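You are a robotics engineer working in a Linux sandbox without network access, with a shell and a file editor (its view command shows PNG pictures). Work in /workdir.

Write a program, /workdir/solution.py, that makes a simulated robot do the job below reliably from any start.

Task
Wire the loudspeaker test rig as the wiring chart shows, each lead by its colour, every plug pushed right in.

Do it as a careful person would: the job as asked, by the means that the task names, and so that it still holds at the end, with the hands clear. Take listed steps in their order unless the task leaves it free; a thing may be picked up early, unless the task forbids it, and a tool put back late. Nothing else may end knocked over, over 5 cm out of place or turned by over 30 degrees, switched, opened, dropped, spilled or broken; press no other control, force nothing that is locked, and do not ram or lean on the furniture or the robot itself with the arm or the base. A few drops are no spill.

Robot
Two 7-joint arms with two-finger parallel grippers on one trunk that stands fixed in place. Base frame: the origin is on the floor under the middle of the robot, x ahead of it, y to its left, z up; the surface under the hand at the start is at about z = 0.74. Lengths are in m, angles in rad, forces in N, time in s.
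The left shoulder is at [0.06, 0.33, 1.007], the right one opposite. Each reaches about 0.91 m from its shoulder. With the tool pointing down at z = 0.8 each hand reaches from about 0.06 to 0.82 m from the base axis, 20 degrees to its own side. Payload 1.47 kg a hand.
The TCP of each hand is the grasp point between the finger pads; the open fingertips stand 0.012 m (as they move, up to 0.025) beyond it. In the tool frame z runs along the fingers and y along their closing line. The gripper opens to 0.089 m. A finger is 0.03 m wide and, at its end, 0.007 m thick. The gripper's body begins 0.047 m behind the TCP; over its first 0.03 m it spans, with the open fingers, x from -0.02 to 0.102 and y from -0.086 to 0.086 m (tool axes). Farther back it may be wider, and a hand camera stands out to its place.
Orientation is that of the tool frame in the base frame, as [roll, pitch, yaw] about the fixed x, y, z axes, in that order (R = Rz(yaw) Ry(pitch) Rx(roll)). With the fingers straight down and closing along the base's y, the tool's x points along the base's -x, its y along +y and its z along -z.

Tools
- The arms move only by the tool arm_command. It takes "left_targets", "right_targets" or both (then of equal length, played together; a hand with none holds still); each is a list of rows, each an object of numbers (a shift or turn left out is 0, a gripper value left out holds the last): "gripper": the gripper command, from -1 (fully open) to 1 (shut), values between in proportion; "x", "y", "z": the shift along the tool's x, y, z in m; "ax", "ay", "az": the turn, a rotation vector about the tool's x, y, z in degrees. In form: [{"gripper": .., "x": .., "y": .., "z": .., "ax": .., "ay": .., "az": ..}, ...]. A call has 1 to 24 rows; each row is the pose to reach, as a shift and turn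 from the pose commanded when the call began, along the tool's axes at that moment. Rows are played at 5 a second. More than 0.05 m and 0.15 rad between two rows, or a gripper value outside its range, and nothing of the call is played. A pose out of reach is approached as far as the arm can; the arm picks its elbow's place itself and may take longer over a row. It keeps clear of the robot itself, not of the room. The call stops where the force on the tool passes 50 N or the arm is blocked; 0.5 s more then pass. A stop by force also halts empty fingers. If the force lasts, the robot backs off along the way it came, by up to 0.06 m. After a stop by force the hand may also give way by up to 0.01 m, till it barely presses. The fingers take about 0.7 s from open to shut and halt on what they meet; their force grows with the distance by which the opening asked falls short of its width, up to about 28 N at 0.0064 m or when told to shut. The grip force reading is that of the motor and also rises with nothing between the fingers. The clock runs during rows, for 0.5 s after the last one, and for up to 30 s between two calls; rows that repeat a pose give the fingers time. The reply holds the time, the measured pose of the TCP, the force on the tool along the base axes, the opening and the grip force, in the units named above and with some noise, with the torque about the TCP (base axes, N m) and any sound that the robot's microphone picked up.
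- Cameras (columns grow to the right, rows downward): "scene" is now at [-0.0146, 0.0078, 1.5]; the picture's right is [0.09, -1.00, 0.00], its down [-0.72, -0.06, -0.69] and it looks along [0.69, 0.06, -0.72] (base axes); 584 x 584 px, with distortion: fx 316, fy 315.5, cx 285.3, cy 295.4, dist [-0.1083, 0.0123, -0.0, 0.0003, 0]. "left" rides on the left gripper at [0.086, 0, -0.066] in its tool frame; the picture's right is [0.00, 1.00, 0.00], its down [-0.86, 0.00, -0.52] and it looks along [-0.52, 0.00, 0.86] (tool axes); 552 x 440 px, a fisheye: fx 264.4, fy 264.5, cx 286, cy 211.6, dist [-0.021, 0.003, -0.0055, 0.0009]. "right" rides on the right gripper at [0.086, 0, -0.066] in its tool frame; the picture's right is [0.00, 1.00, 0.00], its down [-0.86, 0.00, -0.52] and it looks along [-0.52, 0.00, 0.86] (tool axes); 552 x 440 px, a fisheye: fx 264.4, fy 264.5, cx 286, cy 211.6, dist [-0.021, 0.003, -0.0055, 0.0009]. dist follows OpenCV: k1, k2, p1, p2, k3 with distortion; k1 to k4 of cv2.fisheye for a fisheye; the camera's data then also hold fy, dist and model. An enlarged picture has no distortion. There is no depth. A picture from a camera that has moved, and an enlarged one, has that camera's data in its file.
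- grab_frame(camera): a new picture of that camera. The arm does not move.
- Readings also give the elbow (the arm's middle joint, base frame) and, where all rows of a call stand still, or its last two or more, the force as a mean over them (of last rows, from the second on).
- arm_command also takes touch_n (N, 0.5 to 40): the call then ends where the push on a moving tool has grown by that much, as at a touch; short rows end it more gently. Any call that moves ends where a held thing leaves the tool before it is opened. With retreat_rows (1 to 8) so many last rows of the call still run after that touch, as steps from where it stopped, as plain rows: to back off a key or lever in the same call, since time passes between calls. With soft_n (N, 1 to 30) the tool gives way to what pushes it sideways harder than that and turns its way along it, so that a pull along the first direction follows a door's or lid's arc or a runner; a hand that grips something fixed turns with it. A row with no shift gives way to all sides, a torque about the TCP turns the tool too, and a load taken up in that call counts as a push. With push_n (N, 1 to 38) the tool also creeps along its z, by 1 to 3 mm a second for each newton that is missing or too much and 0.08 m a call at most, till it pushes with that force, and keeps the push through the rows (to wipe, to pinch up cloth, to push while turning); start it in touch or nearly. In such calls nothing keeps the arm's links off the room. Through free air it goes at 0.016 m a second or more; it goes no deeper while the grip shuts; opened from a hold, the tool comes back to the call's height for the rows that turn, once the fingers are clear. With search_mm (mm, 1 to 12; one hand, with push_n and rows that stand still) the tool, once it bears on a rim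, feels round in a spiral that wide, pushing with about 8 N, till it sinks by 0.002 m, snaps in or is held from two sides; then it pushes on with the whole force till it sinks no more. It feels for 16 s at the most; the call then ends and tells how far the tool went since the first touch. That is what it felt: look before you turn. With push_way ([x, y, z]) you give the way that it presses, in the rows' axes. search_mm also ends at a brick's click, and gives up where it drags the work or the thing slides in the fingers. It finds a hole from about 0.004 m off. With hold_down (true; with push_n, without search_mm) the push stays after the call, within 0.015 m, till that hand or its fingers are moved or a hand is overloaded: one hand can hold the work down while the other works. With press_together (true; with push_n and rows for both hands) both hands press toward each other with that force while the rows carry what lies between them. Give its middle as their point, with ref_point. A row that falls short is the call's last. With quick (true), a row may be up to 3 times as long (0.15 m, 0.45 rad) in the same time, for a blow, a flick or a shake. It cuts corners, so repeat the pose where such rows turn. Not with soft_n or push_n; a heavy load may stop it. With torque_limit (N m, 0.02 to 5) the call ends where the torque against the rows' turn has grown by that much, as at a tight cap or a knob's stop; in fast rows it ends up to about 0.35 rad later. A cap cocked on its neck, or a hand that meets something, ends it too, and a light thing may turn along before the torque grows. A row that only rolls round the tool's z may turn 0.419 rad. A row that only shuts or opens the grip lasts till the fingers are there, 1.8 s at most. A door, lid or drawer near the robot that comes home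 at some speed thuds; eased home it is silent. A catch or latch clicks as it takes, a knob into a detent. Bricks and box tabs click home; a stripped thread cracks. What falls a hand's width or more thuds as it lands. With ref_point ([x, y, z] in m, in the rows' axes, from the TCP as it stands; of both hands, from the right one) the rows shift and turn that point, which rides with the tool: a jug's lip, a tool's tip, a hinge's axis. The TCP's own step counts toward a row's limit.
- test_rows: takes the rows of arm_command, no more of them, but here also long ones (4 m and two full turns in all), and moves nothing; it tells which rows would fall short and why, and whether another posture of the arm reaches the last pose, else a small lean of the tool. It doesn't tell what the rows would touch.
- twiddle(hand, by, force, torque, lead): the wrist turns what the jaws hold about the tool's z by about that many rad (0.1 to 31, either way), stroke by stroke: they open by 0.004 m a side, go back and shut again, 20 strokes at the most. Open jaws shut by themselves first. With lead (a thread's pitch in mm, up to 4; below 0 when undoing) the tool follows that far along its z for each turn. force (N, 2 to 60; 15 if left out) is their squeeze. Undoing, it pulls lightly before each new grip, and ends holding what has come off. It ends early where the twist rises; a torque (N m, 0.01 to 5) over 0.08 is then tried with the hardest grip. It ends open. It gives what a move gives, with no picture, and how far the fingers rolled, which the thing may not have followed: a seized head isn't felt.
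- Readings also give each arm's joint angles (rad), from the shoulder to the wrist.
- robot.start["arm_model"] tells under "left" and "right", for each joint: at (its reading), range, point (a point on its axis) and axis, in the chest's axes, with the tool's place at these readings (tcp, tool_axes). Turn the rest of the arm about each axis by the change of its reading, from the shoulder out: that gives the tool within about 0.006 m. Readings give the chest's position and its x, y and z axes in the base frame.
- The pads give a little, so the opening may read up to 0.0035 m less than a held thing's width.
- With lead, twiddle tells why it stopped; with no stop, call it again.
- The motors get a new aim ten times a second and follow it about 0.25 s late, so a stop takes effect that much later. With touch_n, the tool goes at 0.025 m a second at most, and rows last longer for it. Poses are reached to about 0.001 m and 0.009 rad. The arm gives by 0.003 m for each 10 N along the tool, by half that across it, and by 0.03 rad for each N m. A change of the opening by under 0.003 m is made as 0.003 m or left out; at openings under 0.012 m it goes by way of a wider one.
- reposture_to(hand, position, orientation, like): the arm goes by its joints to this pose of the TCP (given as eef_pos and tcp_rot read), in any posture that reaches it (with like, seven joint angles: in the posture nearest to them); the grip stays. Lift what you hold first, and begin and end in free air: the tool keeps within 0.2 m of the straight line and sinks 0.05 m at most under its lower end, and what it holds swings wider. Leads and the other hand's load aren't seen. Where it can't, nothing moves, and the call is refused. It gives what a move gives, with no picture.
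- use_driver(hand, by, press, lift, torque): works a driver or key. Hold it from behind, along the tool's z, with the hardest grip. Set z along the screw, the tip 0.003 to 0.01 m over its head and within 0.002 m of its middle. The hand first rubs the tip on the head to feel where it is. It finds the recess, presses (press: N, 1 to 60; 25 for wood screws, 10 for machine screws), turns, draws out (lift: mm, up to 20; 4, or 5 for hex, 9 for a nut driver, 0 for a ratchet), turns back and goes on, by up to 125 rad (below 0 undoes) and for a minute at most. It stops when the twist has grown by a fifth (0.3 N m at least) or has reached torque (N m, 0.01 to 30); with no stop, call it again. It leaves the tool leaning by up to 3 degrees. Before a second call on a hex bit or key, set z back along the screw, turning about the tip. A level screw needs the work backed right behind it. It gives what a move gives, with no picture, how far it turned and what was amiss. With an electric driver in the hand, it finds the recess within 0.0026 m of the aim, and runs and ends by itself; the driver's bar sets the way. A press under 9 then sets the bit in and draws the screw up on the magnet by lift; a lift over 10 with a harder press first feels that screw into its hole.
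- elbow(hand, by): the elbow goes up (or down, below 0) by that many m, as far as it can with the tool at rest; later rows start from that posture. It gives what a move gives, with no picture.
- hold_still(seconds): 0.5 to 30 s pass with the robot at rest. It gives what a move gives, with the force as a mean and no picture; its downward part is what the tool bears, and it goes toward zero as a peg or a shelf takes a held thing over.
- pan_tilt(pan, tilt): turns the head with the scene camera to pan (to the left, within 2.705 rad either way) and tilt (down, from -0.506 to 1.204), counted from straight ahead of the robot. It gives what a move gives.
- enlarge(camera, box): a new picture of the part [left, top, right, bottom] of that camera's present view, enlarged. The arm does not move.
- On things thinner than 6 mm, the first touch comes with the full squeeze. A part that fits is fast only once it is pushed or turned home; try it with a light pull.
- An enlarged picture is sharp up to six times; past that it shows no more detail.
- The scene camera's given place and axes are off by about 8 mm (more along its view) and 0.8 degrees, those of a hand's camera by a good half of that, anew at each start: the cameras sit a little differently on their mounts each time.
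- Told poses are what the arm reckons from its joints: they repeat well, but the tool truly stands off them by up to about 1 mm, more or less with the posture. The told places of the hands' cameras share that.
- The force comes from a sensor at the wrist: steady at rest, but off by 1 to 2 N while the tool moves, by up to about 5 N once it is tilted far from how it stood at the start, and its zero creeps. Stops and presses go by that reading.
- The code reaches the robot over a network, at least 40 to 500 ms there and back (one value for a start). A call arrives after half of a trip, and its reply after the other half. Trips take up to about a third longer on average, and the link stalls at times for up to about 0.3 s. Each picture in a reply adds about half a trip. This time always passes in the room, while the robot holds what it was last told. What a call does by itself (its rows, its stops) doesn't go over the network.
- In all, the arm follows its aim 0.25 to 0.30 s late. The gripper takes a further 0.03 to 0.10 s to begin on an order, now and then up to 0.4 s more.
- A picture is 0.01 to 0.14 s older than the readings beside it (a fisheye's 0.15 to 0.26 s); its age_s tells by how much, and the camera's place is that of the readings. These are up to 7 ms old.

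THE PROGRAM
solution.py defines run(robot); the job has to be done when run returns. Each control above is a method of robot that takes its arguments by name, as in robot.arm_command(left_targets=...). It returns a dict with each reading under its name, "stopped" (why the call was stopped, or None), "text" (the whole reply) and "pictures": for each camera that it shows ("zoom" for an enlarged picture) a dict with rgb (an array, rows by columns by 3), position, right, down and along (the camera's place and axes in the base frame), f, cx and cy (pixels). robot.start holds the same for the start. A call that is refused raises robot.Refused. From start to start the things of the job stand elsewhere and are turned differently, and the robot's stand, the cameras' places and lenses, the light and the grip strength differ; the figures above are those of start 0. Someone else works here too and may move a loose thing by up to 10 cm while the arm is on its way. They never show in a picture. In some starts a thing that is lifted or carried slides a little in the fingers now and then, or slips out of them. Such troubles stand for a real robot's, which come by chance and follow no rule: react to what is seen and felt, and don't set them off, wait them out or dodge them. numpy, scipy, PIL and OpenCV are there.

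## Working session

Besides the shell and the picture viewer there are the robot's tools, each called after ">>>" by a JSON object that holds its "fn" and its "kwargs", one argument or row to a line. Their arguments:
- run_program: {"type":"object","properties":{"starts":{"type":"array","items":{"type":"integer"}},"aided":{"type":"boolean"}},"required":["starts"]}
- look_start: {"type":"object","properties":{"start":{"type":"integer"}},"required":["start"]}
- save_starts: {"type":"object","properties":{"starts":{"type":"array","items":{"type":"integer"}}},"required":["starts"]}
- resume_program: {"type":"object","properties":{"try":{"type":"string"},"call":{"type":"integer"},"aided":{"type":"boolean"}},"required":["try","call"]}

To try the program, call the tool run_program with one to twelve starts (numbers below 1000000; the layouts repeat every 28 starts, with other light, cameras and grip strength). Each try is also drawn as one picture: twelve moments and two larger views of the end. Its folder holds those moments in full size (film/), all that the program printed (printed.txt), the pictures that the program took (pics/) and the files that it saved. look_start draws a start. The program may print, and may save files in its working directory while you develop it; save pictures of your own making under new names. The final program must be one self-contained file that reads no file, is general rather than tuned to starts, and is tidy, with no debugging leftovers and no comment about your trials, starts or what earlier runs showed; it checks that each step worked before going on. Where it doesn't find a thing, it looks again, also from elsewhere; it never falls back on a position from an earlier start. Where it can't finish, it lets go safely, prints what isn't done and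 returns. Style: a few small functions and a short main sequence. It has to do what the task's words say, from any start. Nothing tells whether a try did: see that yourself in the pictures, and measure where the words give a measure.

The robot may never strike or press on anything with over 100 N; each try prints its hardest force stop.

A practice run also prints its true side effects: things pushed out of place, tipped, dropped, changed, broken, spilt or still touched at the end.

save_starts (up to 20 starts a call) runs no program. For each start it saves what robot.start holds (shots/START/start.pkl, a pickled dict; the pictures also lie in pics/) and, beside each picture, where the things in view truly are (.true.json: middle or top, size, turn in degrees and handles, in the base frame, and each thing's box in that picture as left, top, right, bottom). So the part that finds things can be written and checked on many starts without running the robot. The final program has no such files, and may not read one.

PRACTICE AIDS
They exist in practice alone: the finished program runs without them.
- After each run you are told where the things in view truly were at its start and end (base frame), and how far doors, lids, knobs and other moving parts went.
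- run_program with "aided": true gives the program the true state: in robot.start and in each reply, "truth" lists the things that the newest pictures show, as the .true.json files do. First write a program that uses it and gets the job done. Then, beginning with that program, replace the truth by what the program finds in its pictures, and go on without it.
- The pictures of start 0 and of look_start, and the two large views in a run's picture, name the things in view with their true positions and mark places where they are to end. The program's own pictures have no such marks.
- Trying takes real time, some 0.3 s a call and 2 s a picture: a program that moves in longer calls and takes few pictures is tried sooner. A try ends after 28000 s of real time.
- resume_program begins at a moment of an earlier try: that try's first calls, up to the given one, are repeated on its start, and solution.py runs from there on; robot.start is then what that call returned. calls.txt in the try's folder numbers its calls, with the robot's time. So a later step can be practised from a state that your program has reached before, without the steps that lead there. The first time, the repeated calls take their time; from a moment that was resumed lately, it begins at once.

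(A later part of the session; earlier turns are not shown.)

```bash
cd /workdir/dev; cat src/00_head.py src/10_geometry.py src/20_arm.py src/30_rig.py
```

```text
"""Wire the loudspeaker test rig as its chart shows.

The rig is found in the first pictures, a hand's camera is calibrated on its
sockets and the chart is read.  Then, lead by lead, each plug is found, taken
by its barrel, stood upright over its socket, aimed by sight and pushed home.
"""
from collections import namedtuple
from contextlib import suppress
from itertools import product

import cv2
import numpy as np
from scipy.ndimage import map_coordinates
from scipy.optimize import least_squares
from scipy.spatial.transform import Rotation

UP, NEVER = np.array([0.0, 0.0, 1.0]), np.inf

# The rig, in its own frame: u along the row of sockets from the first one,
# v toward the chart, w up from the lids.
SOCKET_U = np.array([0, 34, 99, 133, 167, 232, 266, 300, 334, 399, 433, 467]) / 1000
LIDS = [(-0.027, 0.061, (45, 80, 135)), (0.072, 0.194, (185, 180, 160)),
        (0.205, 0.361, (45, 45, 50)), (0.372, 0.494, (115, 130, 140))]
LID_FRONT, LID_BACK, RIG_HEIGHT = -0.041, 0.058, 0.046
TABLE_Z, WALL_V = 0.74, 0.50
CHART_AXES = np.array([[1, 0, 0], [0, 0.5, 0.866], [0, -0.866, 0.5]]).T
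CHART_FOOT, CHART_SIZE = np.array([0.01, 0.30, -RIG_HEIGHT]), (0.42, 0.30)

# The plugs: metal pin, coloured barrel, black strain relief.
BARREL = 0.028
STIFF_END, LEASH = 0.09, 0.32  # a lead drags like a stiff end with a string on it
ARCH = 0.1  # a lead's second plug is lifted by so much more, so that the cord stands up clear of the sockets
Kind = namedtuple('Kind', 'rgb radius pin pin_radius')
Plug = namedtuple('Plug', 'front axis')  # the middle of the barrel's front, and the way the pin points
KINDS = {'green': Kind((30, 130, 60), 0.006, 0.014, 0.00175),
         'white': Kind((220, 220, 220), 0.006, 0.014, 0.00175),
         'yellow': Kind((210, 165, 25), 0.006, 0.014, 0.00175),
         'purple': Kind((115, 50, 160), 0.006, 0.014, 0.00175),
         'red': Kind((185, 35, 35), 0.007, 0.030, 0.0032),
         'blue': Kind((30, 80, 185), 0.007, 0.030, 0.0032)}

# The hand, in the tool frame.
CAMERA_AT = np.array([0.086, 0.0, -0.066])
CAMERA_AXES = np.array([[0, 1, 0], [-0.8563, 0, -0.5165], [-0.5165, 0, 0.8563]]).T
FINGER_END, FINGER_HALF, FULL_GAP, CLEAR_GAP = 0.0245, 0.015, 0.089, 0.021
LEAN = np.radians(13)  # of the fingers over a plug's cord, so that the hand clears the lids with the plug upright
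HAND_BALLS = np.array(
    [(0, side * y, z, r) for side in (-1, 1) for y, z, r in
     [(0.012, 0, 0.008), (0.018, -0.025, 0.015), (0.05, -0.05, 0.017), (0.022, -0.09, 0.037), (0.015, -0.125, 0.037)]]
    + [(0, 0, -0.18, 0.045), (0, 0, -0.25, 0.05), (0.086, 0, -0.066, 0.022)])


class Trouble(Exception):
    """A step did not work."""


class Hemmed(Trouble):
    """A plug cannot be taken properly where it lies."""
# ---------------------------------------------------------------- geometry

def unit(v):
    return v / np.maximum(np.linalg.norm(v, axis=-1, keepdims=True), 1e-12)


def level(heading):
    """The level unit vector at this heading."""
    return np.stack([np.cos(heading), np.sin(heading), np.zeros_like(heading)], -1)


def heading_of(v):
    return np.arctan2(v[..., 1], v[..., 0])


def wrap(angle):
    return (angle + np.pi) % (2 * np.pi) - np.pi


def tool_axes(pose):
    """A pose is x, y, z, the heading of the camera's side, the fingers' tilt that way, and their roll to the left."""
    out, tilt, roll = level(pose[..., 3]), pose[..., 4:5], pose[..., 5:]
    up = np.cos(roll) * UP - np.sin(roll) * np.cross(UP, out)
    x = np.cos(tilt) * out + np.sin(tilt) * up
    z = np.sin(tilt) * out - np.cos(tilt) * up
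    return np.stack([x, np.cross(z, x), z], -1)


def pose_with(point, at, heading, tilt, roll=0.0):
    """The pose that brings a point of the tool frame to a place."""
    pose = np.concatenate([at, np.stack(np.broadcast_arrays(heading, tilt, roll), -1)], -1)
    pose[..., :3] -= tool_axes(pose) @ point
    return pose


def shifted(pose, by):
    return pose + np.r_[by, 0, 0, 0]


def between(start, end, step, swing):
    """Poses on the straight way from `start` to `end`, no more than `step` metres and `swing` radians apart."""
    change = end - start
    size = max(np.linalg.norm(change[..., :3], axis=-1).max() / step,
               np.linalg.norm(change[..., 3:], axis=-1).max() / swing)
    return [start + t * change for t in np.linspace(0, 1, int(size) + 2)[1:]]


def turn(vector):
    return Rotation.from_rotvec(vector).as_matrix()


def turn_of(matrix):
    return Rotation.from_matrix(matrix).as_rotvec()


def climb(score, start, spread, rounds=7, count=160):
    """Maximise `score`, which rates many rows of parameters at once."""
    random = np.random.default_rng(0)
    mean, cover = np.array(start, float), np.diag(np.square(spread))
    for _ in range(rounds):
        tries = random.multivariate_normal(mean, cover, count, method='cholesky')
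        tries[0] = mean
        best = tries[np.argsort(-score(tries))[:count // 8]]
        mean, cover = best.mean(0), 0.8 * np.cov(best.T) + 0.2 * cover
    return mean, score(mean[None])[0]


def project(picture, points):
    """The pixels at which a picture shows these points."""
    d = points - picture['position']
    x, y, z = d @ picture['right'], d @ picture['down'], d @ picture['along']
    k, r = picture.get('dist'), np.hypot(x, y) + 1e-12
    if picture.get('model') == 'fisheye':
        t = np.arctan2(r, z)
        bent = t * np.polyval([k[3], k[2], k[1], k[0], 1], t * t)
    else:
        bent = r / np.maximum(z, 1e-6)
        if k is not None:
            bent = bent * np.polyval([k[4], k[1], k[0], 1], bent * bent)
    return np.stack([picture['cx'] + picture['f'] * bent * x / r,
                     picture['cy'] + picture.get('fy', picture['f']) * bent * y / r], -1)


def within(picture, points, border=0):
    pixels, size = project(picture, points), np.array(picture['rgb'].shape[1::-1])
    return np.all((pixels > border) & (pixels < size - 1 - border), -1)


def sample(image, pixels):
    """Values of an image at a two-dimensional array of pixels; zero outside it."""
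    return cv2.remap(image, np.clip(pixels, -9, 9999).astype(np.float32), None, cv2.INTER_LINEAR)


def plane(origin, across, along, first, second):
    """A grid of points: `first` steps along `across` by column, `second` along `along` by row."""
    return origin + first[None, :, None] * across + second[:, None, None] * along


def remount(picture, error):
    """The picture with its camera shifted and turned by `error`, in the camera's axes."""
    axes = np.column_stack([picture['right'], picture['down'], picture['along']])
    right, down, along = (axes @ turn(error[3:])).T
    return dict(picture, position=picture['position'] + axes @ error[:3], right=right, down=down, along=along)
# ---------------------------------------------------------------- arms

class Chain:
    """An arm's kinematics, for many postures at once."""

    def __init__(self, start, side):
        model, chest = start['arm_model'][side], np.array(start['chest axes'])
        self.zero, self.limits = np.array(model['at']), np.array(model['range']).T
        self.points = np.array(model['point']) @ chest + start['chest position']
        self.axes = unit(np.array(model['axis']) @ chest)
        self.tcp = np.array(model['tcp']) @ chest + start['chest position']
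        self.tool = (np.array(model['tool_axes']) @ chest).T
        self.cross = np.array([np.cross(np.eye(3), axis) for axis in self.axes])

    def forward(self, q):
        """The tool's place and axes, and each joint's point and axis."""
        angle = (q - self.zero)[..., None, None]
        turns = np.eye(3) + np.sin(angle) * self.cross + (1 - np.cos(angle)) * (self.cross @ self.cross)
        axes, shift, points, joints = np.eye(3), np.zeros((len(q), 3)), [], []
        for i in range(7):
            points.append(axes @ self.points[i] + shift)
            axes = axes @ turns[:, i]
            joints.append(axes @ self.axes[i])
            shift = points[i] - axes @ self.points[i]
        return axes @ self.tcp + shift, axes @ self.tool, np.stack(points, 1), np.stack(joints, 1)

    def follow(self, q, poses, steps=3):
        """The postures at which the least joint motion from `q` reaches these poses, and by how much they miss."""
        wanted = tool_axes(poses)
        for step in range(steps + 1):
            tcp, tool, points, joints = self.forward(q)
            miss = np.hstack([poses[:, :3] - tcp, 0.3 * turn_of(wanted @ tool.swapaxes(1, 2))])
            if step < steps:
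                rates = np.concatenate([np.cross(joints, tcp[:, None] - points), 0.3 * joints], 2)
                square = rates.swapaxes(1, 2) @ rates + 3e-4 * np.eye(6)
                change = (rates @ np.linalg.solve(square, miss[..., None]))[..., 0]
                change *= np.minimum(1, 0.4 / (np.abs(change).max(1, keepdims=True) + 1e-9))
                q = np.clip(q + change, *self.limits)
        return q, np.linalg.norm(miss, axis=1)

    def reach(self, poses, swings=0):
        """Postures for these poses, with the elbow swung to the side by so much, and by how much they miss."""
        hand, bearings = self.axes[0, 2].round(), heading_of(poses[:, :3] - self.points[0])
        q = np.tile([0, 0, 0, 1.9, 0, 1.2, 0], (len(poses), 1))
        q[:, 0], q[:, 2], q[:, 6] = hand * bearings + swings, -swings, wrap(hand * (bearings - poses[:, 3]))
        return self.follow(q, poses, 16)

    def postures(self, pose):
        """Postures for a pose, with the elbow swung to several sides."""
        q, miss = self.reach(np.tile(pose, (9, 1)), np.linspace(-1.2, 1.2, 9))
        return q[miss < 0.001]

    def balls(self, q):
        """Centres and radii of balls that cover the arm and the hand, without the fingertips."""
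        tcp, tool, points, joints = self.forward(q)
        elbow, wrist = points[:, 3], points[:, 5]
        bend = wrist + joints[:, 4] * np.sum((elbow - wrist) * joints[:, 4], 1, keepdims=True)
        links = [elbow + 0.065 * joints[:, 3], elbow - 0.065 * joints[:, 3], bend, (bend + wrist) / 2, wrist]
        hand = tcp[:, None] + HAND_BALLS[:, :3] @ tool.swapaxes(1, 2)
        return np.concatenate([np.stack(links, 1), hand], 1), np.r_[0.055, 0.055, 0.055, 0.06, 0.06, HAND_BALLS[:, 3]]


class Arm:
    """One arm with its hand and camera."""

    def __init__(self, robot, side):
        self.robot, self.side = robot, side
        self.chain = Chain(robot.start, side)
        self.reading = robot.start
        self.lens = robot.start['pictures'][side]
        self.mount_error, self.cast = np.zeros(6), np.ones(3)

    def read(self, name):
        return np.array(self.reading[f'{self.side}_{name}'])

    @property
    def axes(self):
        return Rotation.from_euler('xyz', self.read('tcp_rot')).as_matrix()

    @property
    def pose(self):
        x, y, z = self.axes.T
        return np.r_[self.read('eef_pos'), heading_of(np.cross(UP, y)), np.arctan2(x[2], -z[2]), -np.arcsin(y[2])]

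    def at(self, point):
        """Where a point of the tool frame is."""
        return self.read('eef_pos') + self.axes @ point

    def ask(self, control, **arguments):
        try:
            return getattr(self.robot, control)(**arguments)
        except self.robot.Refused as refusal:
            raise Trouble(str(refusal))

    def play(self, poses, gap=None, **options):
        """Run through these poses, one a row; tells whether the hand was stopped."""
        poses, tool = np.array(poses), self.axes
        steps = np.hstack([(poses[:, :3] - self.pose[:3]) @ tool, np.degrees(turn_of(tool.T @ tool_axes(poses)))])
        rows = [dict(zip(('x', 'y', 'z', 'ax', 'ay', 'az'), step)) for step in steps.tolist()]
        if gap is not None:
            rows[0]['gripper'] = float(1 - 2 * gap / FULL_GAP)
        self.reading = self.ask('arm_command', **{f'{self.side}_targets': rows}, **options)
        return bool(self.reading['stopped'])

    def move(self, *way, gap=None, step=0.04):
        """Go straight from pose to pose and come to rest."""
        way = joined(self.pose, way)
        poses = [pose for leg in zip(way, way[1:]) for pose in between(*leg, step, 0.13)] + [way[-1]]
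        for part in np.array_split(poses, (len(poses) + 21) // 22):
            q = self.read('joint angles')[None]  # DEV
            for pose in part: q = self.chain.follow(q, pose[None])[0]  # DEV
            stopped = self.play(part, gap)
            log('   move', self.side, len(part), 'off', ((self.pose - part[-1])[:3] * 1000).round(1), 'q', self.read('joint angles').round(2), 'elbow', self.read('elbow').round(2), 'unforeseen', np.abs(q[0] - self.read('joint angles')).max().round(2), 'near', NOW['near'](self))  # DEV
            if stopped or np.linalg.norm(self.pose[:3] - part[-1, :3]) > 0.015:
                raise Trouble(f'the {self.side} arm did not get there')
            gap = None

    def shift(self, by, **options):
        self.move(shifted(self.pose, by), **options)

    def feel(self, by, force, step=0.003):
        """Go by this much or until the hand is pushed back with `force`; tells whether it was."""
        step = max(step, np.linalg.norm(by) / 23)
        return self.play(between(self.pose, shifted(self.pose, by), step, 1), touch_n=force)

    def nudge(self, by):
        """Ask for a small shift, whatever the hand is pressed against; tells whether the hand was stopped."""
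        return self.play([shifted(self.pose, by)] * 2)

    def grip(self, gap):
        self.play([self.pose], gap)

    def swing(self, pose, posture):
        """Go by the joints to a pose, in the given posture."""
        self.reading = self.ask('reposture_to', hand=self.side, position=pose[:3].tolist(), like=posture.tolist(),
                                orientation=Rotation.from_matrix(tool_axes(pose)).as_euler('xyz').tolist())
        log('   swing', self.side, 'off', (self.pose - pose)[:3] * 1000, 'q', self.read('joint angles').round(2), 'dq', (self.read('joint angles') - posture).round(2), 'elbow', self.read('elbow').round(2))  # DEV
        if self.reading['stopped']:
            raise Trouble(f'the {self.side} arm was stopped')

    def camera(self):
        """The hand's camera as the robot would tell it."""
        right, down, along = (self.axes @ CAMERA_AXES).T
        return dict(self.lens, position=self.at(CAMERA_AT), right=right, down=down, along=along)

    def snap(self, points, margin=12):
        """An enlarged picture of these points, as it comes."""
        pixels = project(remount(self.camera(), self.mount_error), np.asarray(points))
        size = np.array(self.lens['rgb'].shape[1::-1])
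        half = np.clip(np.ptp(pixels, axis=0).max() / 2 + margin, 46, 200)
        middle = np.clip((pixels.min(0) + pixels.max(0)) / 2, half, size - half)
        box = np.r_[middle - half, middle + half].round().astype(int)
        return self.ask('enlarge', camera=self.side, box=box.tolist())['pictures']['zoom']

    def look(self, points, margin=12):
        """An enlarged picture of these points, with the camera's true place and its colour cast."""
        return dict(remount(self.snap(points, margin), self.mount_error), cast=self.cast)


def joined(start, way):
    """The way from `start` on, with headings that turn the short way round."""
    way = np.vstack([start, way])
    way[:, 3] = np.unwrap(way[:, 3])
    return way
# ---------------------------------------------------------------- the rig and the room round it

class Rig:
    """The row of boxes with its sockets, and the room that is left round it."""

    def __init__(self, origin, heading):
        self.put(origin, heading)
        self.chart = CHART_FOOT - [0.05, 0, 0], CHART_SIZE[0] + 0.15
        self.filled, self.mistaken, self.obscured, self.home_u = {}, [], [], 0.22

    def put(self, origin, heading):
        self.origin, self.heading, self.axes = np.array(origin), heading, turn(heading * UP)
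        self.sockets = self.at(SOCKET_U[:, None] * [1, 0, 0])

    def at(self, local):
        return self.origin + np.asarray(local) @ self.axes.T

    def local(self, points):
        return (points - self.origin) @ self.axes

    def pose(self, u, v, w, heading=0.0, tilt=0.0):
        """A pose in the rig's frame; at heading 0 the camera is on the side away from the chart."""
        return np.r_[self.at([u, v, w]), self.heading - np.pi / 2 + heading, tilt, 0]

    @property
    def home(self):
        return self.pose(self.home_u, 0.12, 0.23)

    def distance(self, points):
        """How far these points are from the table, the wall and all that stands there."""
        def from_box(p, low, high):
            return np.linalg.norm(np.maximum(np.maximum(low - p, p - high), 0), axis=-1)
        p, (foot, width) = self.local(points), self.chart
        gaps = [p[..., 2] + RIG_HEIGHT, WALL_V - p[..., 1],
                from_box(p, [LIDS[0][0], LID_FRONT, -1], [LIDS[-1][1], LID_BACK, 0]),
                from_box(p, [LIDS[-1][1] + 0.035, -0.1, -1], [2, 1, 0]),
                from_box((p - foot) @ CHART_AXES, [0, 0, -0.15], [width, CHART_SIZE[1], 0])]
        gaps += [from_box(p, [SOCKET_U[i], 0, 0], [SOCKET_U[i], 0, 0.04]) - 0.007 for i in self.filled]
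        return np.min(gaps, 0)


def nearness(arm, rig, q, miss=0):
    """How near postures come to things, the joints' ends and the end of reach: 1 is too near."""
    centres, radii = arm.chain.balls(q)
    play = np.minimum(q - arm.chain.limits[0], arm.chain.limits[1] - q)
    return np.column_stack([np.exp((radii - rig.distance(centres)) / (0.2 * radii)), np.exp(-(play - 0.01) / 0.1),
                            np.exp((0.55 - q[:, 3]) / 0.2), np.zeros(len(q)) + miss / 0.002])


def plan(arm, rig, ways, costs, reluctance, leeway):
    """The best of these ways, which begin at one pose: its number and a posture to swing to first."""
    ways, now = np.array([joined(arm.pose, way) for way in ways]), arm.read('joint angles')
    q, worst, limit = now[None], 0, np.maximum(leeway, 1.1 * nearness(arm, rig, now[None]))
    for pose in between(ways[0, 0], ways[0, 1], 0.06, 0.3):
        q, miss = arm.chain.follow(q, pose[None])
        worst = np.maximum(worst, nearness(arm, rig, q, miss))
    postures = arm.chain.postures(ways[0, 1]) if reluctance < NEVER else np.zeros((0, 7))
    worst = np.vstack([worst] + [nearness(arm, rig, np.linspace(now, end, 13)[1:]).max(0) for end in postures])
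    effort = np.r_[0, reluctance + 0.1 * np.abs(postures - now).max(1, initial=0)]
    starts = np.vstack([q, postures])
    start, way = np.nonzero(np.tile(np.all(worst < limit, 1, keepdims=True), len(ways)))
    q, worst = starts[start], worst[start]
    for leg in range(1, ways.shape[1] - 1):
        for poses in between(ways[:, leg], ways[:, leg + 1], 0.06, 0.3):
            if len(q):
                q, miss = arm.chain.follow(q, poses[way])
                worst = np.maximum(worst, nearness(arm, rig, q, miss))
                start, way, q, worst = (x[np.all(worst < limit, 1)] for x in (start, way, q, worst))
    if not len(q):
        raise Trouble(f'the {arm.side} arm has no clear way')
    cost = worst.sum(1) + effort[start] + (costs + np.zeros(len(ways)))[way]
    best = cost.argmin()
    log('  plan', cost[best].round(2), way[best], 'of', len(ways), 'swing' * bool(start[best]), {k: v for k, v in enumerate(worst[best].round(1).tolist()) if v > 0.1})  # DEV
    NOW['cost'] = cost[best], worst[best]  # DEV
    return way[best], starts[start[best]] if start[best] else None


def set_out(arm, rig, ways, costs=0, reluctance=0.15, leeway=1.0):
    """Go to where the ways begin, in a posture that suits the best of them; gives its number."""
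    best, posture = plan(arm, rig, ways, costs, reluctance, leeway)
    if posture is not None:
        arm.swing(ways[best][0], posture)
        best, _ = plan(arm, rig, ways, costs, NEVER, 1.2 * leeway)
    if np.abs(wrap(arm.pose - ways[best][0])).max() > 0.01:
        arm.move(ways[best][0])
    return best


def park(arm, rig):
    """Take the hand up and out to its own side."""
    shoulder, pose = arm.chain.points[0], arm.pose
    above, ways = np.r_[pose[:2], max(pose[2], 1.08), pose[3:]], []
    for bearing in np.sign(shoulder[1]) * np.arange(0.6, -0.7, -0.2):
        turned = bearing - heading_of(pose[:3] - shoulder)
        ways.append([above, np.r_[shoulder + 0.38 * level(bearing) + 0.12 * UP, pose[3] + turned, 0, 0]])
    arm.move(*ways[set_out(arm, rig, ways, np.arange(len(ways)), NEVER)])


def go_home(arm, rig):
    """Bring the open hand to its place over the leads, where the upper arm leans out a little."""
    while np.linalg.norm(rig.home[:2] - arm.chain.points[0, :2]) < 0.54:
        rig.home_u += 0.01
    inward = (rig.home - arm.pose)[:3] * [1, 1, 0]
    rise = rig.home[2] + 0.06 * (rig.local(arm.pose[:3])[1] > 0.25) - arm.pose[2]
    for leeway in 1, 2, np.inf:
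        with suppress(Trouble):
            if rise > 0.01:
                ways = [[arm.pose, shifted(arm.pose, rise * UP + share * inward)] for share in (0, 0.25, 0.5, 1)]
                arm.move(ways[set_out(arm, rig, ways, np.arange(4), NEVER, leeway)][1])
                rise = 0
            set_out(arm, rig, [[rig.home]], leeway=leeway)
            if arm.read('finger_gap') < 0.08:
                arm.grip(FULL_GAP)
            return
    raise Trouble(f'the {arm.side} arm has no clear way back')
```

```bash
cd /workdir/dev; cat src/40_survey.py src/50_plugs.py
```

```text
# ---------------------------------------------------------------- finding the rig and reading the chart

def edges(image):
    """An image's changes of colour and brightness, with strong ones toned down."""
    vivid = image @ np.float32(2 * np.eye(3) - 0.5)
    return np.tanh((cv2.GaussianBlur(vivid, (0, 0), 0.8) - cv2.GaussianBlur(vivid, (0, 0), 5)) / 20)


def match_lids(pictures, step=0.005):
    """The score and the rig of the best fit of the four lids to the pictures as seen from above."""
    u, v = np.meshgrid(np.arange(-0.045, 0.51, step), np.arange(-0.06, 0.08, step))
    pattern = np.full(u.shape + (3,), 135, np.float32)
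    for first, last, rgb in LIDS:
        pattern[(u > first) & (u < last) & (v > LID_FRONT) & (v < LID_BACK)] = rgb
    middle, span = np.array([0.55, 0, TABLE_Z + RIG_HEIGHT]), np.arange(-0.65, 0.65, step)
    best = -1, None
    for heading in np.radians(np.arange(-90, 90, 2.0)):
        axes = turn(heading * UP)
        grid = plane(middle, axes[:, 0], axes[:, 1], span, span)
        views = [edges(sample(picture['rgb'], project(picture, grid))) for picture in pictures]
        scores = [cv2.matchTemplate(view, edges(pattern), cv2.TM_CCOEFF_NORMED) for view in views]
        score = np.sum(np.clip(scores, 0, 1) ** 2, 0)
        if score.max() > best[0]:
            corner = grid[np.unravel_index(score.argmax(), score.shape)]
            best = score.max(), Rig(corner - axes @ [u[0, 0], v[0, 0], 0], heading)
    return best


def find_rig(robot):
    """Where the rig roughly is; the head looks round if the first pictures do not show it."""
    pictures = list(robot.start['pictures'].values())
    for pan in (0.0, -0.5, 0.5, None):
        score, rig = match_lids(pictures)
        if score > 0.2:
            return rig
        if pan is not None:
            robot.pan_tilt(pan=pan, tilt=0.85)
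            pictures = pictures[:3] + [robot.grab_frame(camera='scene')['pictures']['scene']]
    raise Trouble('the rig was not found')


def ringness(picture, grid, radius):
    """For each point of a grid, how much the picture round it consists of rings, from 0 to 1."""
    grey = cv2.GaussianBlur(sample(picture['rgb'], project(picture, grid)).mean(2, dtype=np.float32), (0, 0), 0.7)
    n = round(radius / np.linalg.norm(grid[0, 1] - grid[0, 0]))
    band = np.ceil(np.hypot(*np.mgrid[-n:n + 1, -n:n + 1])).clip(1)

    def mean(image, mask):
        return cv2.filter2D(image, -1, np.float32(mask / mask.sum()))
    middle = mean(grey, band <= n)
    rings = sum((band == k).sum() * (mean(grey, band == k) - middle) ** 2 for k in range(1, n + 1))
    whole = cv2.erode(np.uint8(within(picture, grid)), np.uint8(band <= n), borderValue=0)
    return whole * rings / (band <= n).sum() / (mean(grey * grey, band <= n) - middle ** 2 + 20)


def find_socket(picture, guess, reach, radius=0.0085, step=0.0003):
    """The middle of the socket near `guess`, at its height, or None."""
    span = np.arange(-1, 1, step / (reach + radius)) * (reach + radius)
    score = ringness(picture, plane(guess, *np.eye(3)[:2], span, span), radius)
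    row, column = np.unravel_index(score.argmax(), score.shape)
    near = score[row - 1:row + 2, column - 1:column + 2]
    NOW['ring'] = score.max()  # DEV
    if score.max() < 0.55 or near.min() <= 0:
        return None
    fine = [(a - c) / (2 * (a - 2 * b + c)) for a, b, c in (near[1], near[:, 1])]
    return guess + np.r_[span[[column, row]] + step * np.array(fine), 0]


def find_row(pictures, rig, step=0.001):
    """Shift and turn the rig so that its sockets fall on rings; tells whether they do."""
    u, v = np.arange(-0.06, 0.53, step), np.arange(-0.06, 0.06, step)
    score = np.max([ringness(p, plane(rig.origin, *rig.axes.T[:2], u, v), 0.0085) for p in pictures], 0)
    score = cv2.dilate(score, np.ones((3, 3)))
    across, share = np.arange(-0.044, 0.045, 0.002), SOCKET_U / SOCKET_U[-1]
    ends = np.array(list(product(np.arange(-0.03, 0.031, 0.002), np.arange(-0.018, 0.019, 0.006), across, across)))
    start, stretch, first, last = ends.T[..., None]
    columns, rows = SOCKET_U + start + stretch * (share - 0.5), first + (last - first) * share
    total = score[np.rint((rows - v[0]) / step).astype(int), np.rint((columns - u[0]) / step).astype(int)].mean(1)
    start, _, first, last = ends[total.argmax()]
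    log('row', total.max(), ends[total.argmax()])  # DEV
    rig.put(rig.at([start, first, 0]), rig.heading + (last - first) / SOCKET_U[-1])
    return total.max() > 0.4


def find_sockets(arm, rig):
    """Pictures that show the row of sockets; where they do not, the lids are looked for anew from further out."""
    for aside in 0.06, 0.12, 0.09:
        pictures = [arm.snap(rig.sockets[part], 40) for part in (slice(0, 4), slice(4, 8), slice(8, 12))]
        if find_row(pictures, rig):
            return pictures
        arm.shift(0.05 * UP - aside * rig.axes[:, 1])
        _, seen = match_lids([arm.ask('grab_frame', camera=name)['pictures'][name] for name in ('scene', arm.side)])
        rig.put(seen.origin, seen.heading)
        go_home(arm, rig)
    raise Trouble('the sockets were not found')


def adjust(arm, rig, pictures, reach):
    """Fit the camera's mount and the sockets to the rings in the pictures; gives the misses in metres."""
    seen = []
    for picture in pictures:
        true = remount(picture, arm.mount_error)
        found = {i: find_socket(true, rig.sockets[i], reach) for i in np.flatnonzero(within(true, rig.sockets))}
        found = {i: place for i, place in found.items() if place is not None}
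        if found:
            places = np.array(list(found.values()))
            scale = ((places - true['position']) @ true['along'])[:, None] / true['f']
            seen.append((picture, list(found), project(true, places), scale))
    if not seen:
        raise Trouble('the sockets were not found')

    def misses(x):
        rig.put(x[6:9], x[9])
        return np.concatenate([(project(remount(picture, x[:6]), rig.sockets[which]) - pixels) * scale
                               for picture, which, pixels, scale in seen]).ravel()
    fit = least_squares(lambda x: np.r_[misses(x) / 0.0003, x[:3] / 0.006, x[3:6] / 0.008,
                                        (x[8] - TABLE_Z - RIG_HEIGHT) / 0.004],
                        np.r_[arm.mount_error, rig.origin, rig.heading], loss='soft_l1', x_scale=0.001)
    arm.mount_error = fit.x[:6]
    log('adjust', [len(s[1]) for s in seen], (fit.x[:6] * 1000).round(1), fit.x[6:10], np.percentile(np.abs(misses(fit.x)), [50, 90, 100]) * 1000)  # DEV
    return np.abs(misses(fit.x))


def calibrate(arm, rig):
    """Find the sockets and the true mount of the hand's camera, from several sides."""
    pictures = find_sockets(arm, rig)
    adjust(arm, rig, pictures, 0.012)
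    for u, v, w, heading, tilt in [(0.10, 0.0, 0.09, -1.2, 0), (0.15, 0.05, 0.07, 0, 1.2),
                                   (0.32, 0.05, 0.07, 0, 1.2), (0.36, 0.0, 0.09, 1.2, 0)]:
        changes = np.array(list(product([0, -0.4, 0.4, -0.8, 0.8], [1, 0.7, 0.3], [0, -0.08, 0.08])))
        ways = [[rig.home, rig.pose(u + du, v, w, heading + turned, tilt * share)] for turned, share, du in changes]
        arm.move(ways[set_out(arm, rig, ways, np.abs(changes - [0, 1, 0]) @ [2, 4, 4])][1])
        nearest = np.argsort(np.linalg.norm(rig.sockets - arm.at([0, 0, 0.05]), axis=1))[:4]
        pictures.append(arm.snap(rig.sockets[nearest], 25))
        adjust(arm, rig, pictures, 0.012)
        arm.move(rig.home)
    misses = adjust(arm, rig, pictures, 0.003)
    dump('calib', pictures=pictures, error=arm.mount_error, origin=rig.origin, heading=rig.heading, sockets=rig.sockets)  # DEV
    if np.sum(misses < 0.001) < 30:
        raise Trouble("the hand's camera could not be calibrated")
    table = plane(rig.at([0.1, 0.08, -RIG_HEIGHT]), *rig.axes.T[:2], *np.tile(np.arange(0, 0.2, 0.004), (2, 1)))
    picture = arm.look(table.reshape(-1, 3))
    grey = np.median(sample(picture['rgb'], project(picture, table)), (0, 1))
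    arm.cast = grey / grey.mean()


def chart_dots(picture, rig, step=0.001):
    """The colours and the places of the chart's twelve dots."""
    axes, u, up = rig.axes @ CHART_AXES, np.arange(-0.1, 0.56, step), np.arange(0.13, 0.25, step)
    grid = plane(rig.at(CHART_FOOT), axes[:, 0], axes[:, 1], u, up)
    discs = cv2.dilate(ringness(picture, grid, 0.014), np.ones((3, 3)))
    share = SOCKET_U / SOCKET_U[-1]
    heights = np.arange(0.14, 0.24, 0.002)
    rows = np.array([(start, width, height - rise, height + rise) for start, width, height, rise in product(
        np.arange(-0.09, 0.14, 0.002), np.arange(0.34, 0.41, 0.003), heights, np.arange(-0.008, 0.009, 0.004))])
    columns = np.rint((rows[:, :1] + rows[:, 1:2] * share - u[0]) / step).astype(int)
    lines = np.rint((rows[:, 2:3] + (rows[:, 3:] - rows[:, 2:3]) * share - up[0]) / step).astype(int)
    best = discs[lines, columns].mean(1).argmax()
    flat = cv2.GaussianBlur(sample(picture['rgb'], project(picture, grid)), (0, 0), 2)
    log('chart', discs[lines[best], columns[best]].round(2), rows[best])  # DEV
    return flat[lines[best], columns[best]] / picture['cast'], grid[lines[best], columns[best]]


def read_chart(arm, rig):
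    """Which two sockets each colour joins; also notes where the chart stands."""
    for u, tilt in (0.22, -0.8), (0.14, -0.6), (0.30, -0.6), (0.22, -0.3):
        way = [rig.home, rig.pose(u, 0.12, 0.23, 0, tilt)]
        set_out(arm, rig, [way])
        arm.move(way[1])
        picture = arm.look(rig.at([[-0.06, 0.39, 0.11], [0.54, 0.39, 0.11]]), 0)
        dump('chart', pictures=[picture], origin=rig.origin, heading=rig.heading)  # DEV
        arm.move(rig.home)
        colours, places = chart_dots(picture, rig)
        wanted = chroma(np.array([kind.rgb for kind in KINDS.values()]))
        nearest = np.linalg.norm(chroma(colours)[:, None] - 0.85 * wanted, axis=2).argmin(1)
        wiring = {colour: np.flatnonzero(nearest == k).tolist() for k, colour in enumerate(KINDS)}
        if all(len(sockets) == 2 for sockets in wiring.values()):
            rig.chart = np.r_[rig.local(places[[0, -1]])[:, 0].mean() - 0.225, CHART_FOOT[1:]], 0.45
            return wiring
    raise Trouble('the chart could not be read')
# ---------------------------------------------------------------- seeing plugs

def chroma(rgb):
    """Colours without their brightness."""
    return (rgb + 6) / (rgb + 6).sum(-1, keepdims=True) - 1 / 3


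def features(picture, colour):
    """For each pixel: how much it has this plug colour, and the logarithms of its red, green and blue."""
    rgb = cv2.GaussianBlur(picture['rgb'].astype(np.float32), (0, 0), 1.0) / np.float32(picture['cast'])
    found, wanted = chroma(rgb), chroma(np.float32(KINDS[colour].rgb))
    if colour == 'white':
        size = 2 * min(round(0.017 * picture['f'] / (picture['position'][2] - TABLE_Z)), 100) + 1
        ground = cv2.medianBlur(np.uint8(rgb.max(2).clip(0, 255)), size)
        tint = np.clip(np.log((rgb.mean(2) + 8) / (ground + 8.0)) / 0.25, -0.3, 1)
        tint *= np.clip(2 - np.linalg.norm(found, axis=2) / 0.04, 0, 1)
    else:
        along = found @ unit(wanted)
        aside = np.linalg.norm(found - along[..., None] * unit(wanted), axis=2)
        tint = np.clip(1.8 * (along - 1.3 * aside) / np.linalg.norm(wanted), 0, 1)
    return np.dstack([tint, np.log(rgb + 8)]).astype(np.float32)


def spot_plugs(pictures, colour, middle, axes, size):
    """How much a plug seems to lie at each of many places and headings round `middle`: scores, places, headings."""
    u, v = (np.arange(-n // 2 - 34, n // 2 + 34) / 1000 for n in np.rint(np.array(size) * 1000))
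    grid, headings, total = plane(middle, *axes.T[:2], u, v), np.arange(0, 2 * np.pi, np.pi / 16), []
    for picture in pictures:
        view = cv2.GaussianBlur(sample(features(picture, colour), project(picture, grid)), (0, 0), 1.2)
        view[~within(picture, grid, 3)] = np.nan
        tint, light, scores = view[..., 0], view[..., 1:].max(2), []
        for c, s in zip(np.cos(headings), np.sin(headings)):
            def at(image, *places):
                steps = [(round(34 + a * s + b * c), round(34 + a * c - b * s)) for a, b in places]
                return np.array([image[i:i + len(v) - 68:2, j:j + len(u) - 68:2] for i, j in steps])
            barrel = at(tint, *product((-8, 0, 8), (-3.5, 3.5)))
            round_it = at(tint, (-6, 12), (6, 12), (-6, -12), (6, -12), (22, 5), (22, -5), (-21, 0))
            fill = np.clip((barrel.mean(0) + barrel.min(0)) / 2 - round_it, -0.5, 1).mean(0).clip(0)
            dark = at(light, (-21, 10), (-21, -10), (0, 0)).mean(0) - at(light, (-19, 0), (-21, 0)).mean(0)
            cord = np.fmax.reduce(at(tint, *product((-31,), (-6, -3, 0, 3, 6))), initial=0)
            scores.append(fill * np.clip(dark / 0.6, 0, 1) * np.clip(0.5 + cord, 0, 1))
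        total.append(scores)
    total = np.array(total)
    total = np.nansum(total, 0) / np.isfinite(total).sum(0).clip(1)
    return total, grid[34:-34:2, 34:-34:2], headings + heading_of(axes[:, 0])


def peaks(scores, places, headings, least):
    """The separate best places of such a map, as scores and plugs."""
    best, found = scores.max(0), []
    while best.max() > least and len(found) < 6:
        where = np.unravel_index(best.argmax(), best.shape)
        axis = level(headings[scores[:, where[0], where[1]].argmax()])
        found.append((best.max(), Plug(places[where] + axis * BARREL / 2, axis)))
        best[np.linalg.norm(places - places[where], axis=2) < 0.025] = 0
    return found


def outline(kind, fronts, axes, eye):
    """Points on the outlines of plugs as seen from `eye`, their outward normals, and which part each is of."""
    sight = unit(fronts - axes * BARREL / 2 - eye)
    away = np.sum(axes * sight, 1, keepdims=True)
    side, ahead = unit(np.cross(axes, sight)), unit(axes - away * sight)
    bulge, marks = np.sign(away) * unit(away * axes - sight), []

    def edge(part, radius, *distances):
        for distance, sign in product(distances, (-1, 1)):
            marks.append((fronts + distance * axes + sign * radius * side, sign * side, part))

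    def rim(part, radius, distance, bend, facing, *shares):
        for share in np.r_[shares, np.negative(shares)]:
            rest = np.sqrt(1 - share ** 2)
            marks.append((fronts + distance * axes + radius * (share * side + bend * rest * bulge),
                          unit(bend * facing * share * np.abs(away) * side + facing * rest * ahead), part))
    edge('barrel', kind.radius, *np.linspace(-BARREL + 0.002, -0.002, 6))
    rim('front', kind.radius - 0.0005, -0.0002, 1, 1, 0.15, 0.45, 0.75)
    rim('barrel', kind.radius - 0.0005, 0.0004 - BARREL, -1, -1, 0.78, 0.88)
    rim('neck', np.where(away > 0, 0.00375, -kind.radius), -BARREL, 1, -1, 0.15, 0.45)
    edge('relief', 0.0033, -BARREL - 0.0045)
    edge('relief', 0.0030, -BARREL - 0.0075)
    edge('pin', kind.pin_radius, *(kind.pin * np.array([0.55, 0.8])))
    rim('pin', kind.pin_radius / 2, kind.pin, 1, 1, 0.3)
    points, normals, parts = zip(*marks)
    return np.stack(points, 1), np.stack(normals, 1), np.array(parts)


def outline_steps(picture, image, kind, fronts, axes, blur):
    """By how much the image is higher inside these plugs' outlines than outside, and the part at each point."""
    points, normals, parts = outline(kind, fronts, axes, picture['position'])
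    inside, outside = (sample(image, project(picture, points + sign * blur * normals)) for sign in (-1, 1))
    return (inside - outside) * within(picture, points)[..., None], parts


def lying_score(picture, image, kind, fronts, axes, blur):
    """How well the picture shows these plugs from the side, where their colour stands out."""
    step, parts = outline_steps(picture, image, kind, fronts, axes, blur)
    tint, light, any_edge = step[..., 0], step[..., 1:].mean(2), np.linalg.norm(step[..., 1:], axis=2)
    return np.select([parts == 'relief', parts == 'pin'], [np.tanh(-light / 0.5), np.tanh(any_edge / 0.5)],
                     0.7 * np.tanh(1.2 * tint) + 0.3 * np.tanh(any_edge / 0.8)).mean(1)


def upright_score(picture, image, kind, fronts, axes, also):
    """How well the picture shows these plugs from behind: by the relief, the front's edge and one more part."""
    step, parts = outline_steps(picture, image[..., 1:], kind, fronts, axes, 0.00035)
    edge = np.linalg.norm(step, axis=2)
    edge /= edge + 0.25
    return (0.27 * np.tanh(step[:, parts == 'neck'].max(2)).mean(1) + 0.33 * edge[:, parts == 'front'].mean(1)
            + 0.12 * np.tanh(-step[:, parts == 'relief'].max(2) / 0.6).mean(1) + 0.28 * edge[:, parts == also].mean(1))


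def fit_plug(pictures, colour, guess):
    """The plug that best fits the outlines in the pictures, and its score."""
    views = [(picture, features(picture, colour)) for picture in pictures]

    def plugs(x):
        axes = level(x[:, 3]) * np.cos(x[:, 4:]) - UP * np.sin(x[:, 4:])
        return x[:, :3] + axes * BARREL / 2, axes
    x = np.r_[guess.front - guess.axis * BARREL / 2, heading_of(guess.axis), np.arcsin(-guess.axis[2])]
    for blur, spread in (0.0025, 1.0), (0.0012, 0.4), (0.0005, 0.15):
        x, score = climb(lambda x: np.mean([lying_score(*view, KINDS[colour], *plugs(x), blur) for view in views], 0),
                         x, spread * np.array([0.003, 0.003, 0.004, 0.15, 0.25]))
    front, axis = plugs(x[None])
    return score, Plug(front[0], axis[0])


def fit_held(arm, picture, colour, guess):
    """The score and the plug between the fingers, which may have slid along its axis or turned, in the tool frame."""
    image, axes, tcp = features(picture, colour), arm.axes, arm.pose[:3]

    def plugs(x):
        slide, aside, lean, skew = x[:, :1], x[:, 1:2], x[:, 2] + np.arcsin(guess.axis[2]), x[:, 3]
        axis = unit(np.column_stack([-np.cos(lean), skew, np.sin(lean)]))
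        pivot = (guess.front + (slide - 0.02) * guess.axis) * [1, 0, 1] + aside * [0, 1, 0]
        return pivot + 0.02 * axis, axis

    def score(x):
        front, axis = plugs(x)
        seen = upright_score(picture, image, KINDS[colour], tcp + front @ axes.T, axis @ axes.T, 'pin')
        return seen - 0.02 * np.log1p(np.square(x / [0.003, 0.002, 0.06, 0.015])).sum(1)
    grid = np.array(list(product(np.arange(-0.01, 0.01, 0.0004), np.arange(-0.0028, 0.003, 0.0007),
                                 np.arange(-0.25, 0.25, 0.0125), (-0.045, 0, 0.045))))
    scores = np.concatenate([score(part) for part in np.array_split(grid, 4)])
    x, best = climb(score, grid[scores.argmax()], [0.0003, 0.0004, 0.008, 0.01], 5)
    front, axis = plugs(x[None])
    return best, Plug(front[0], axis[0])


def crossed(picture, rig, socket, front):
    """Whether a coloured cord runs over a socket, on its lid or above it; a held plug's front is left out."""
    radii, eye = np.arange(0.002, 0.0106, 0.0005), picture['position']
    disc = rig.sockets[socket] + 0.01 * UP + radii[:, None, None] * level(np.arange(0, 2 * np.pi, 0.06))
    hidden = np.linalg.norm(eye + (disc - eye) * (front - eye)[2] / (disc - eye)[..., 2:] - front, axis=2) < 0.0082
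    colours = chroma(sample(cv2.GaussianBlur(picture['rgb'], (0, 0), 2), project(picture, disc)) / picture['cast'])
    lid = chroma(np.array(next(rgb for _, last, rgb in LIDS if SOCKET_U[socket] < last)))
    foreign = np.linalg.norm(colours - np.clip(colours @ lid / (lid @ lid), 0, 1)[..., None] * lid, axis=2) > 0.12
    return np.sum(foreign & ~hidden) > 4


def standing(picture, colour, place):
    """By how much the plug in the socket at this place stands proud."""
    heights = np.arange(-0.003, KINDS[colour].pin, 0.0002)
    fronts, axes = place + heights[:, None] * UP, np.tile(-UP, (len(heights), 1))
    scores = upright_score(picture, features(picture, colour), KINDS[colour], fronts, axes, 'barrel')
    log('  standing', colour, round(heights[scores.argmax()] * 1000, 1), round(scores.max(), 2))  # DEV
    dump('seat', pictures=[picture], colour=colour, socket=place, height=heights[scores.argmax()])  # DEV
    return heights[scores.argmax()]
```

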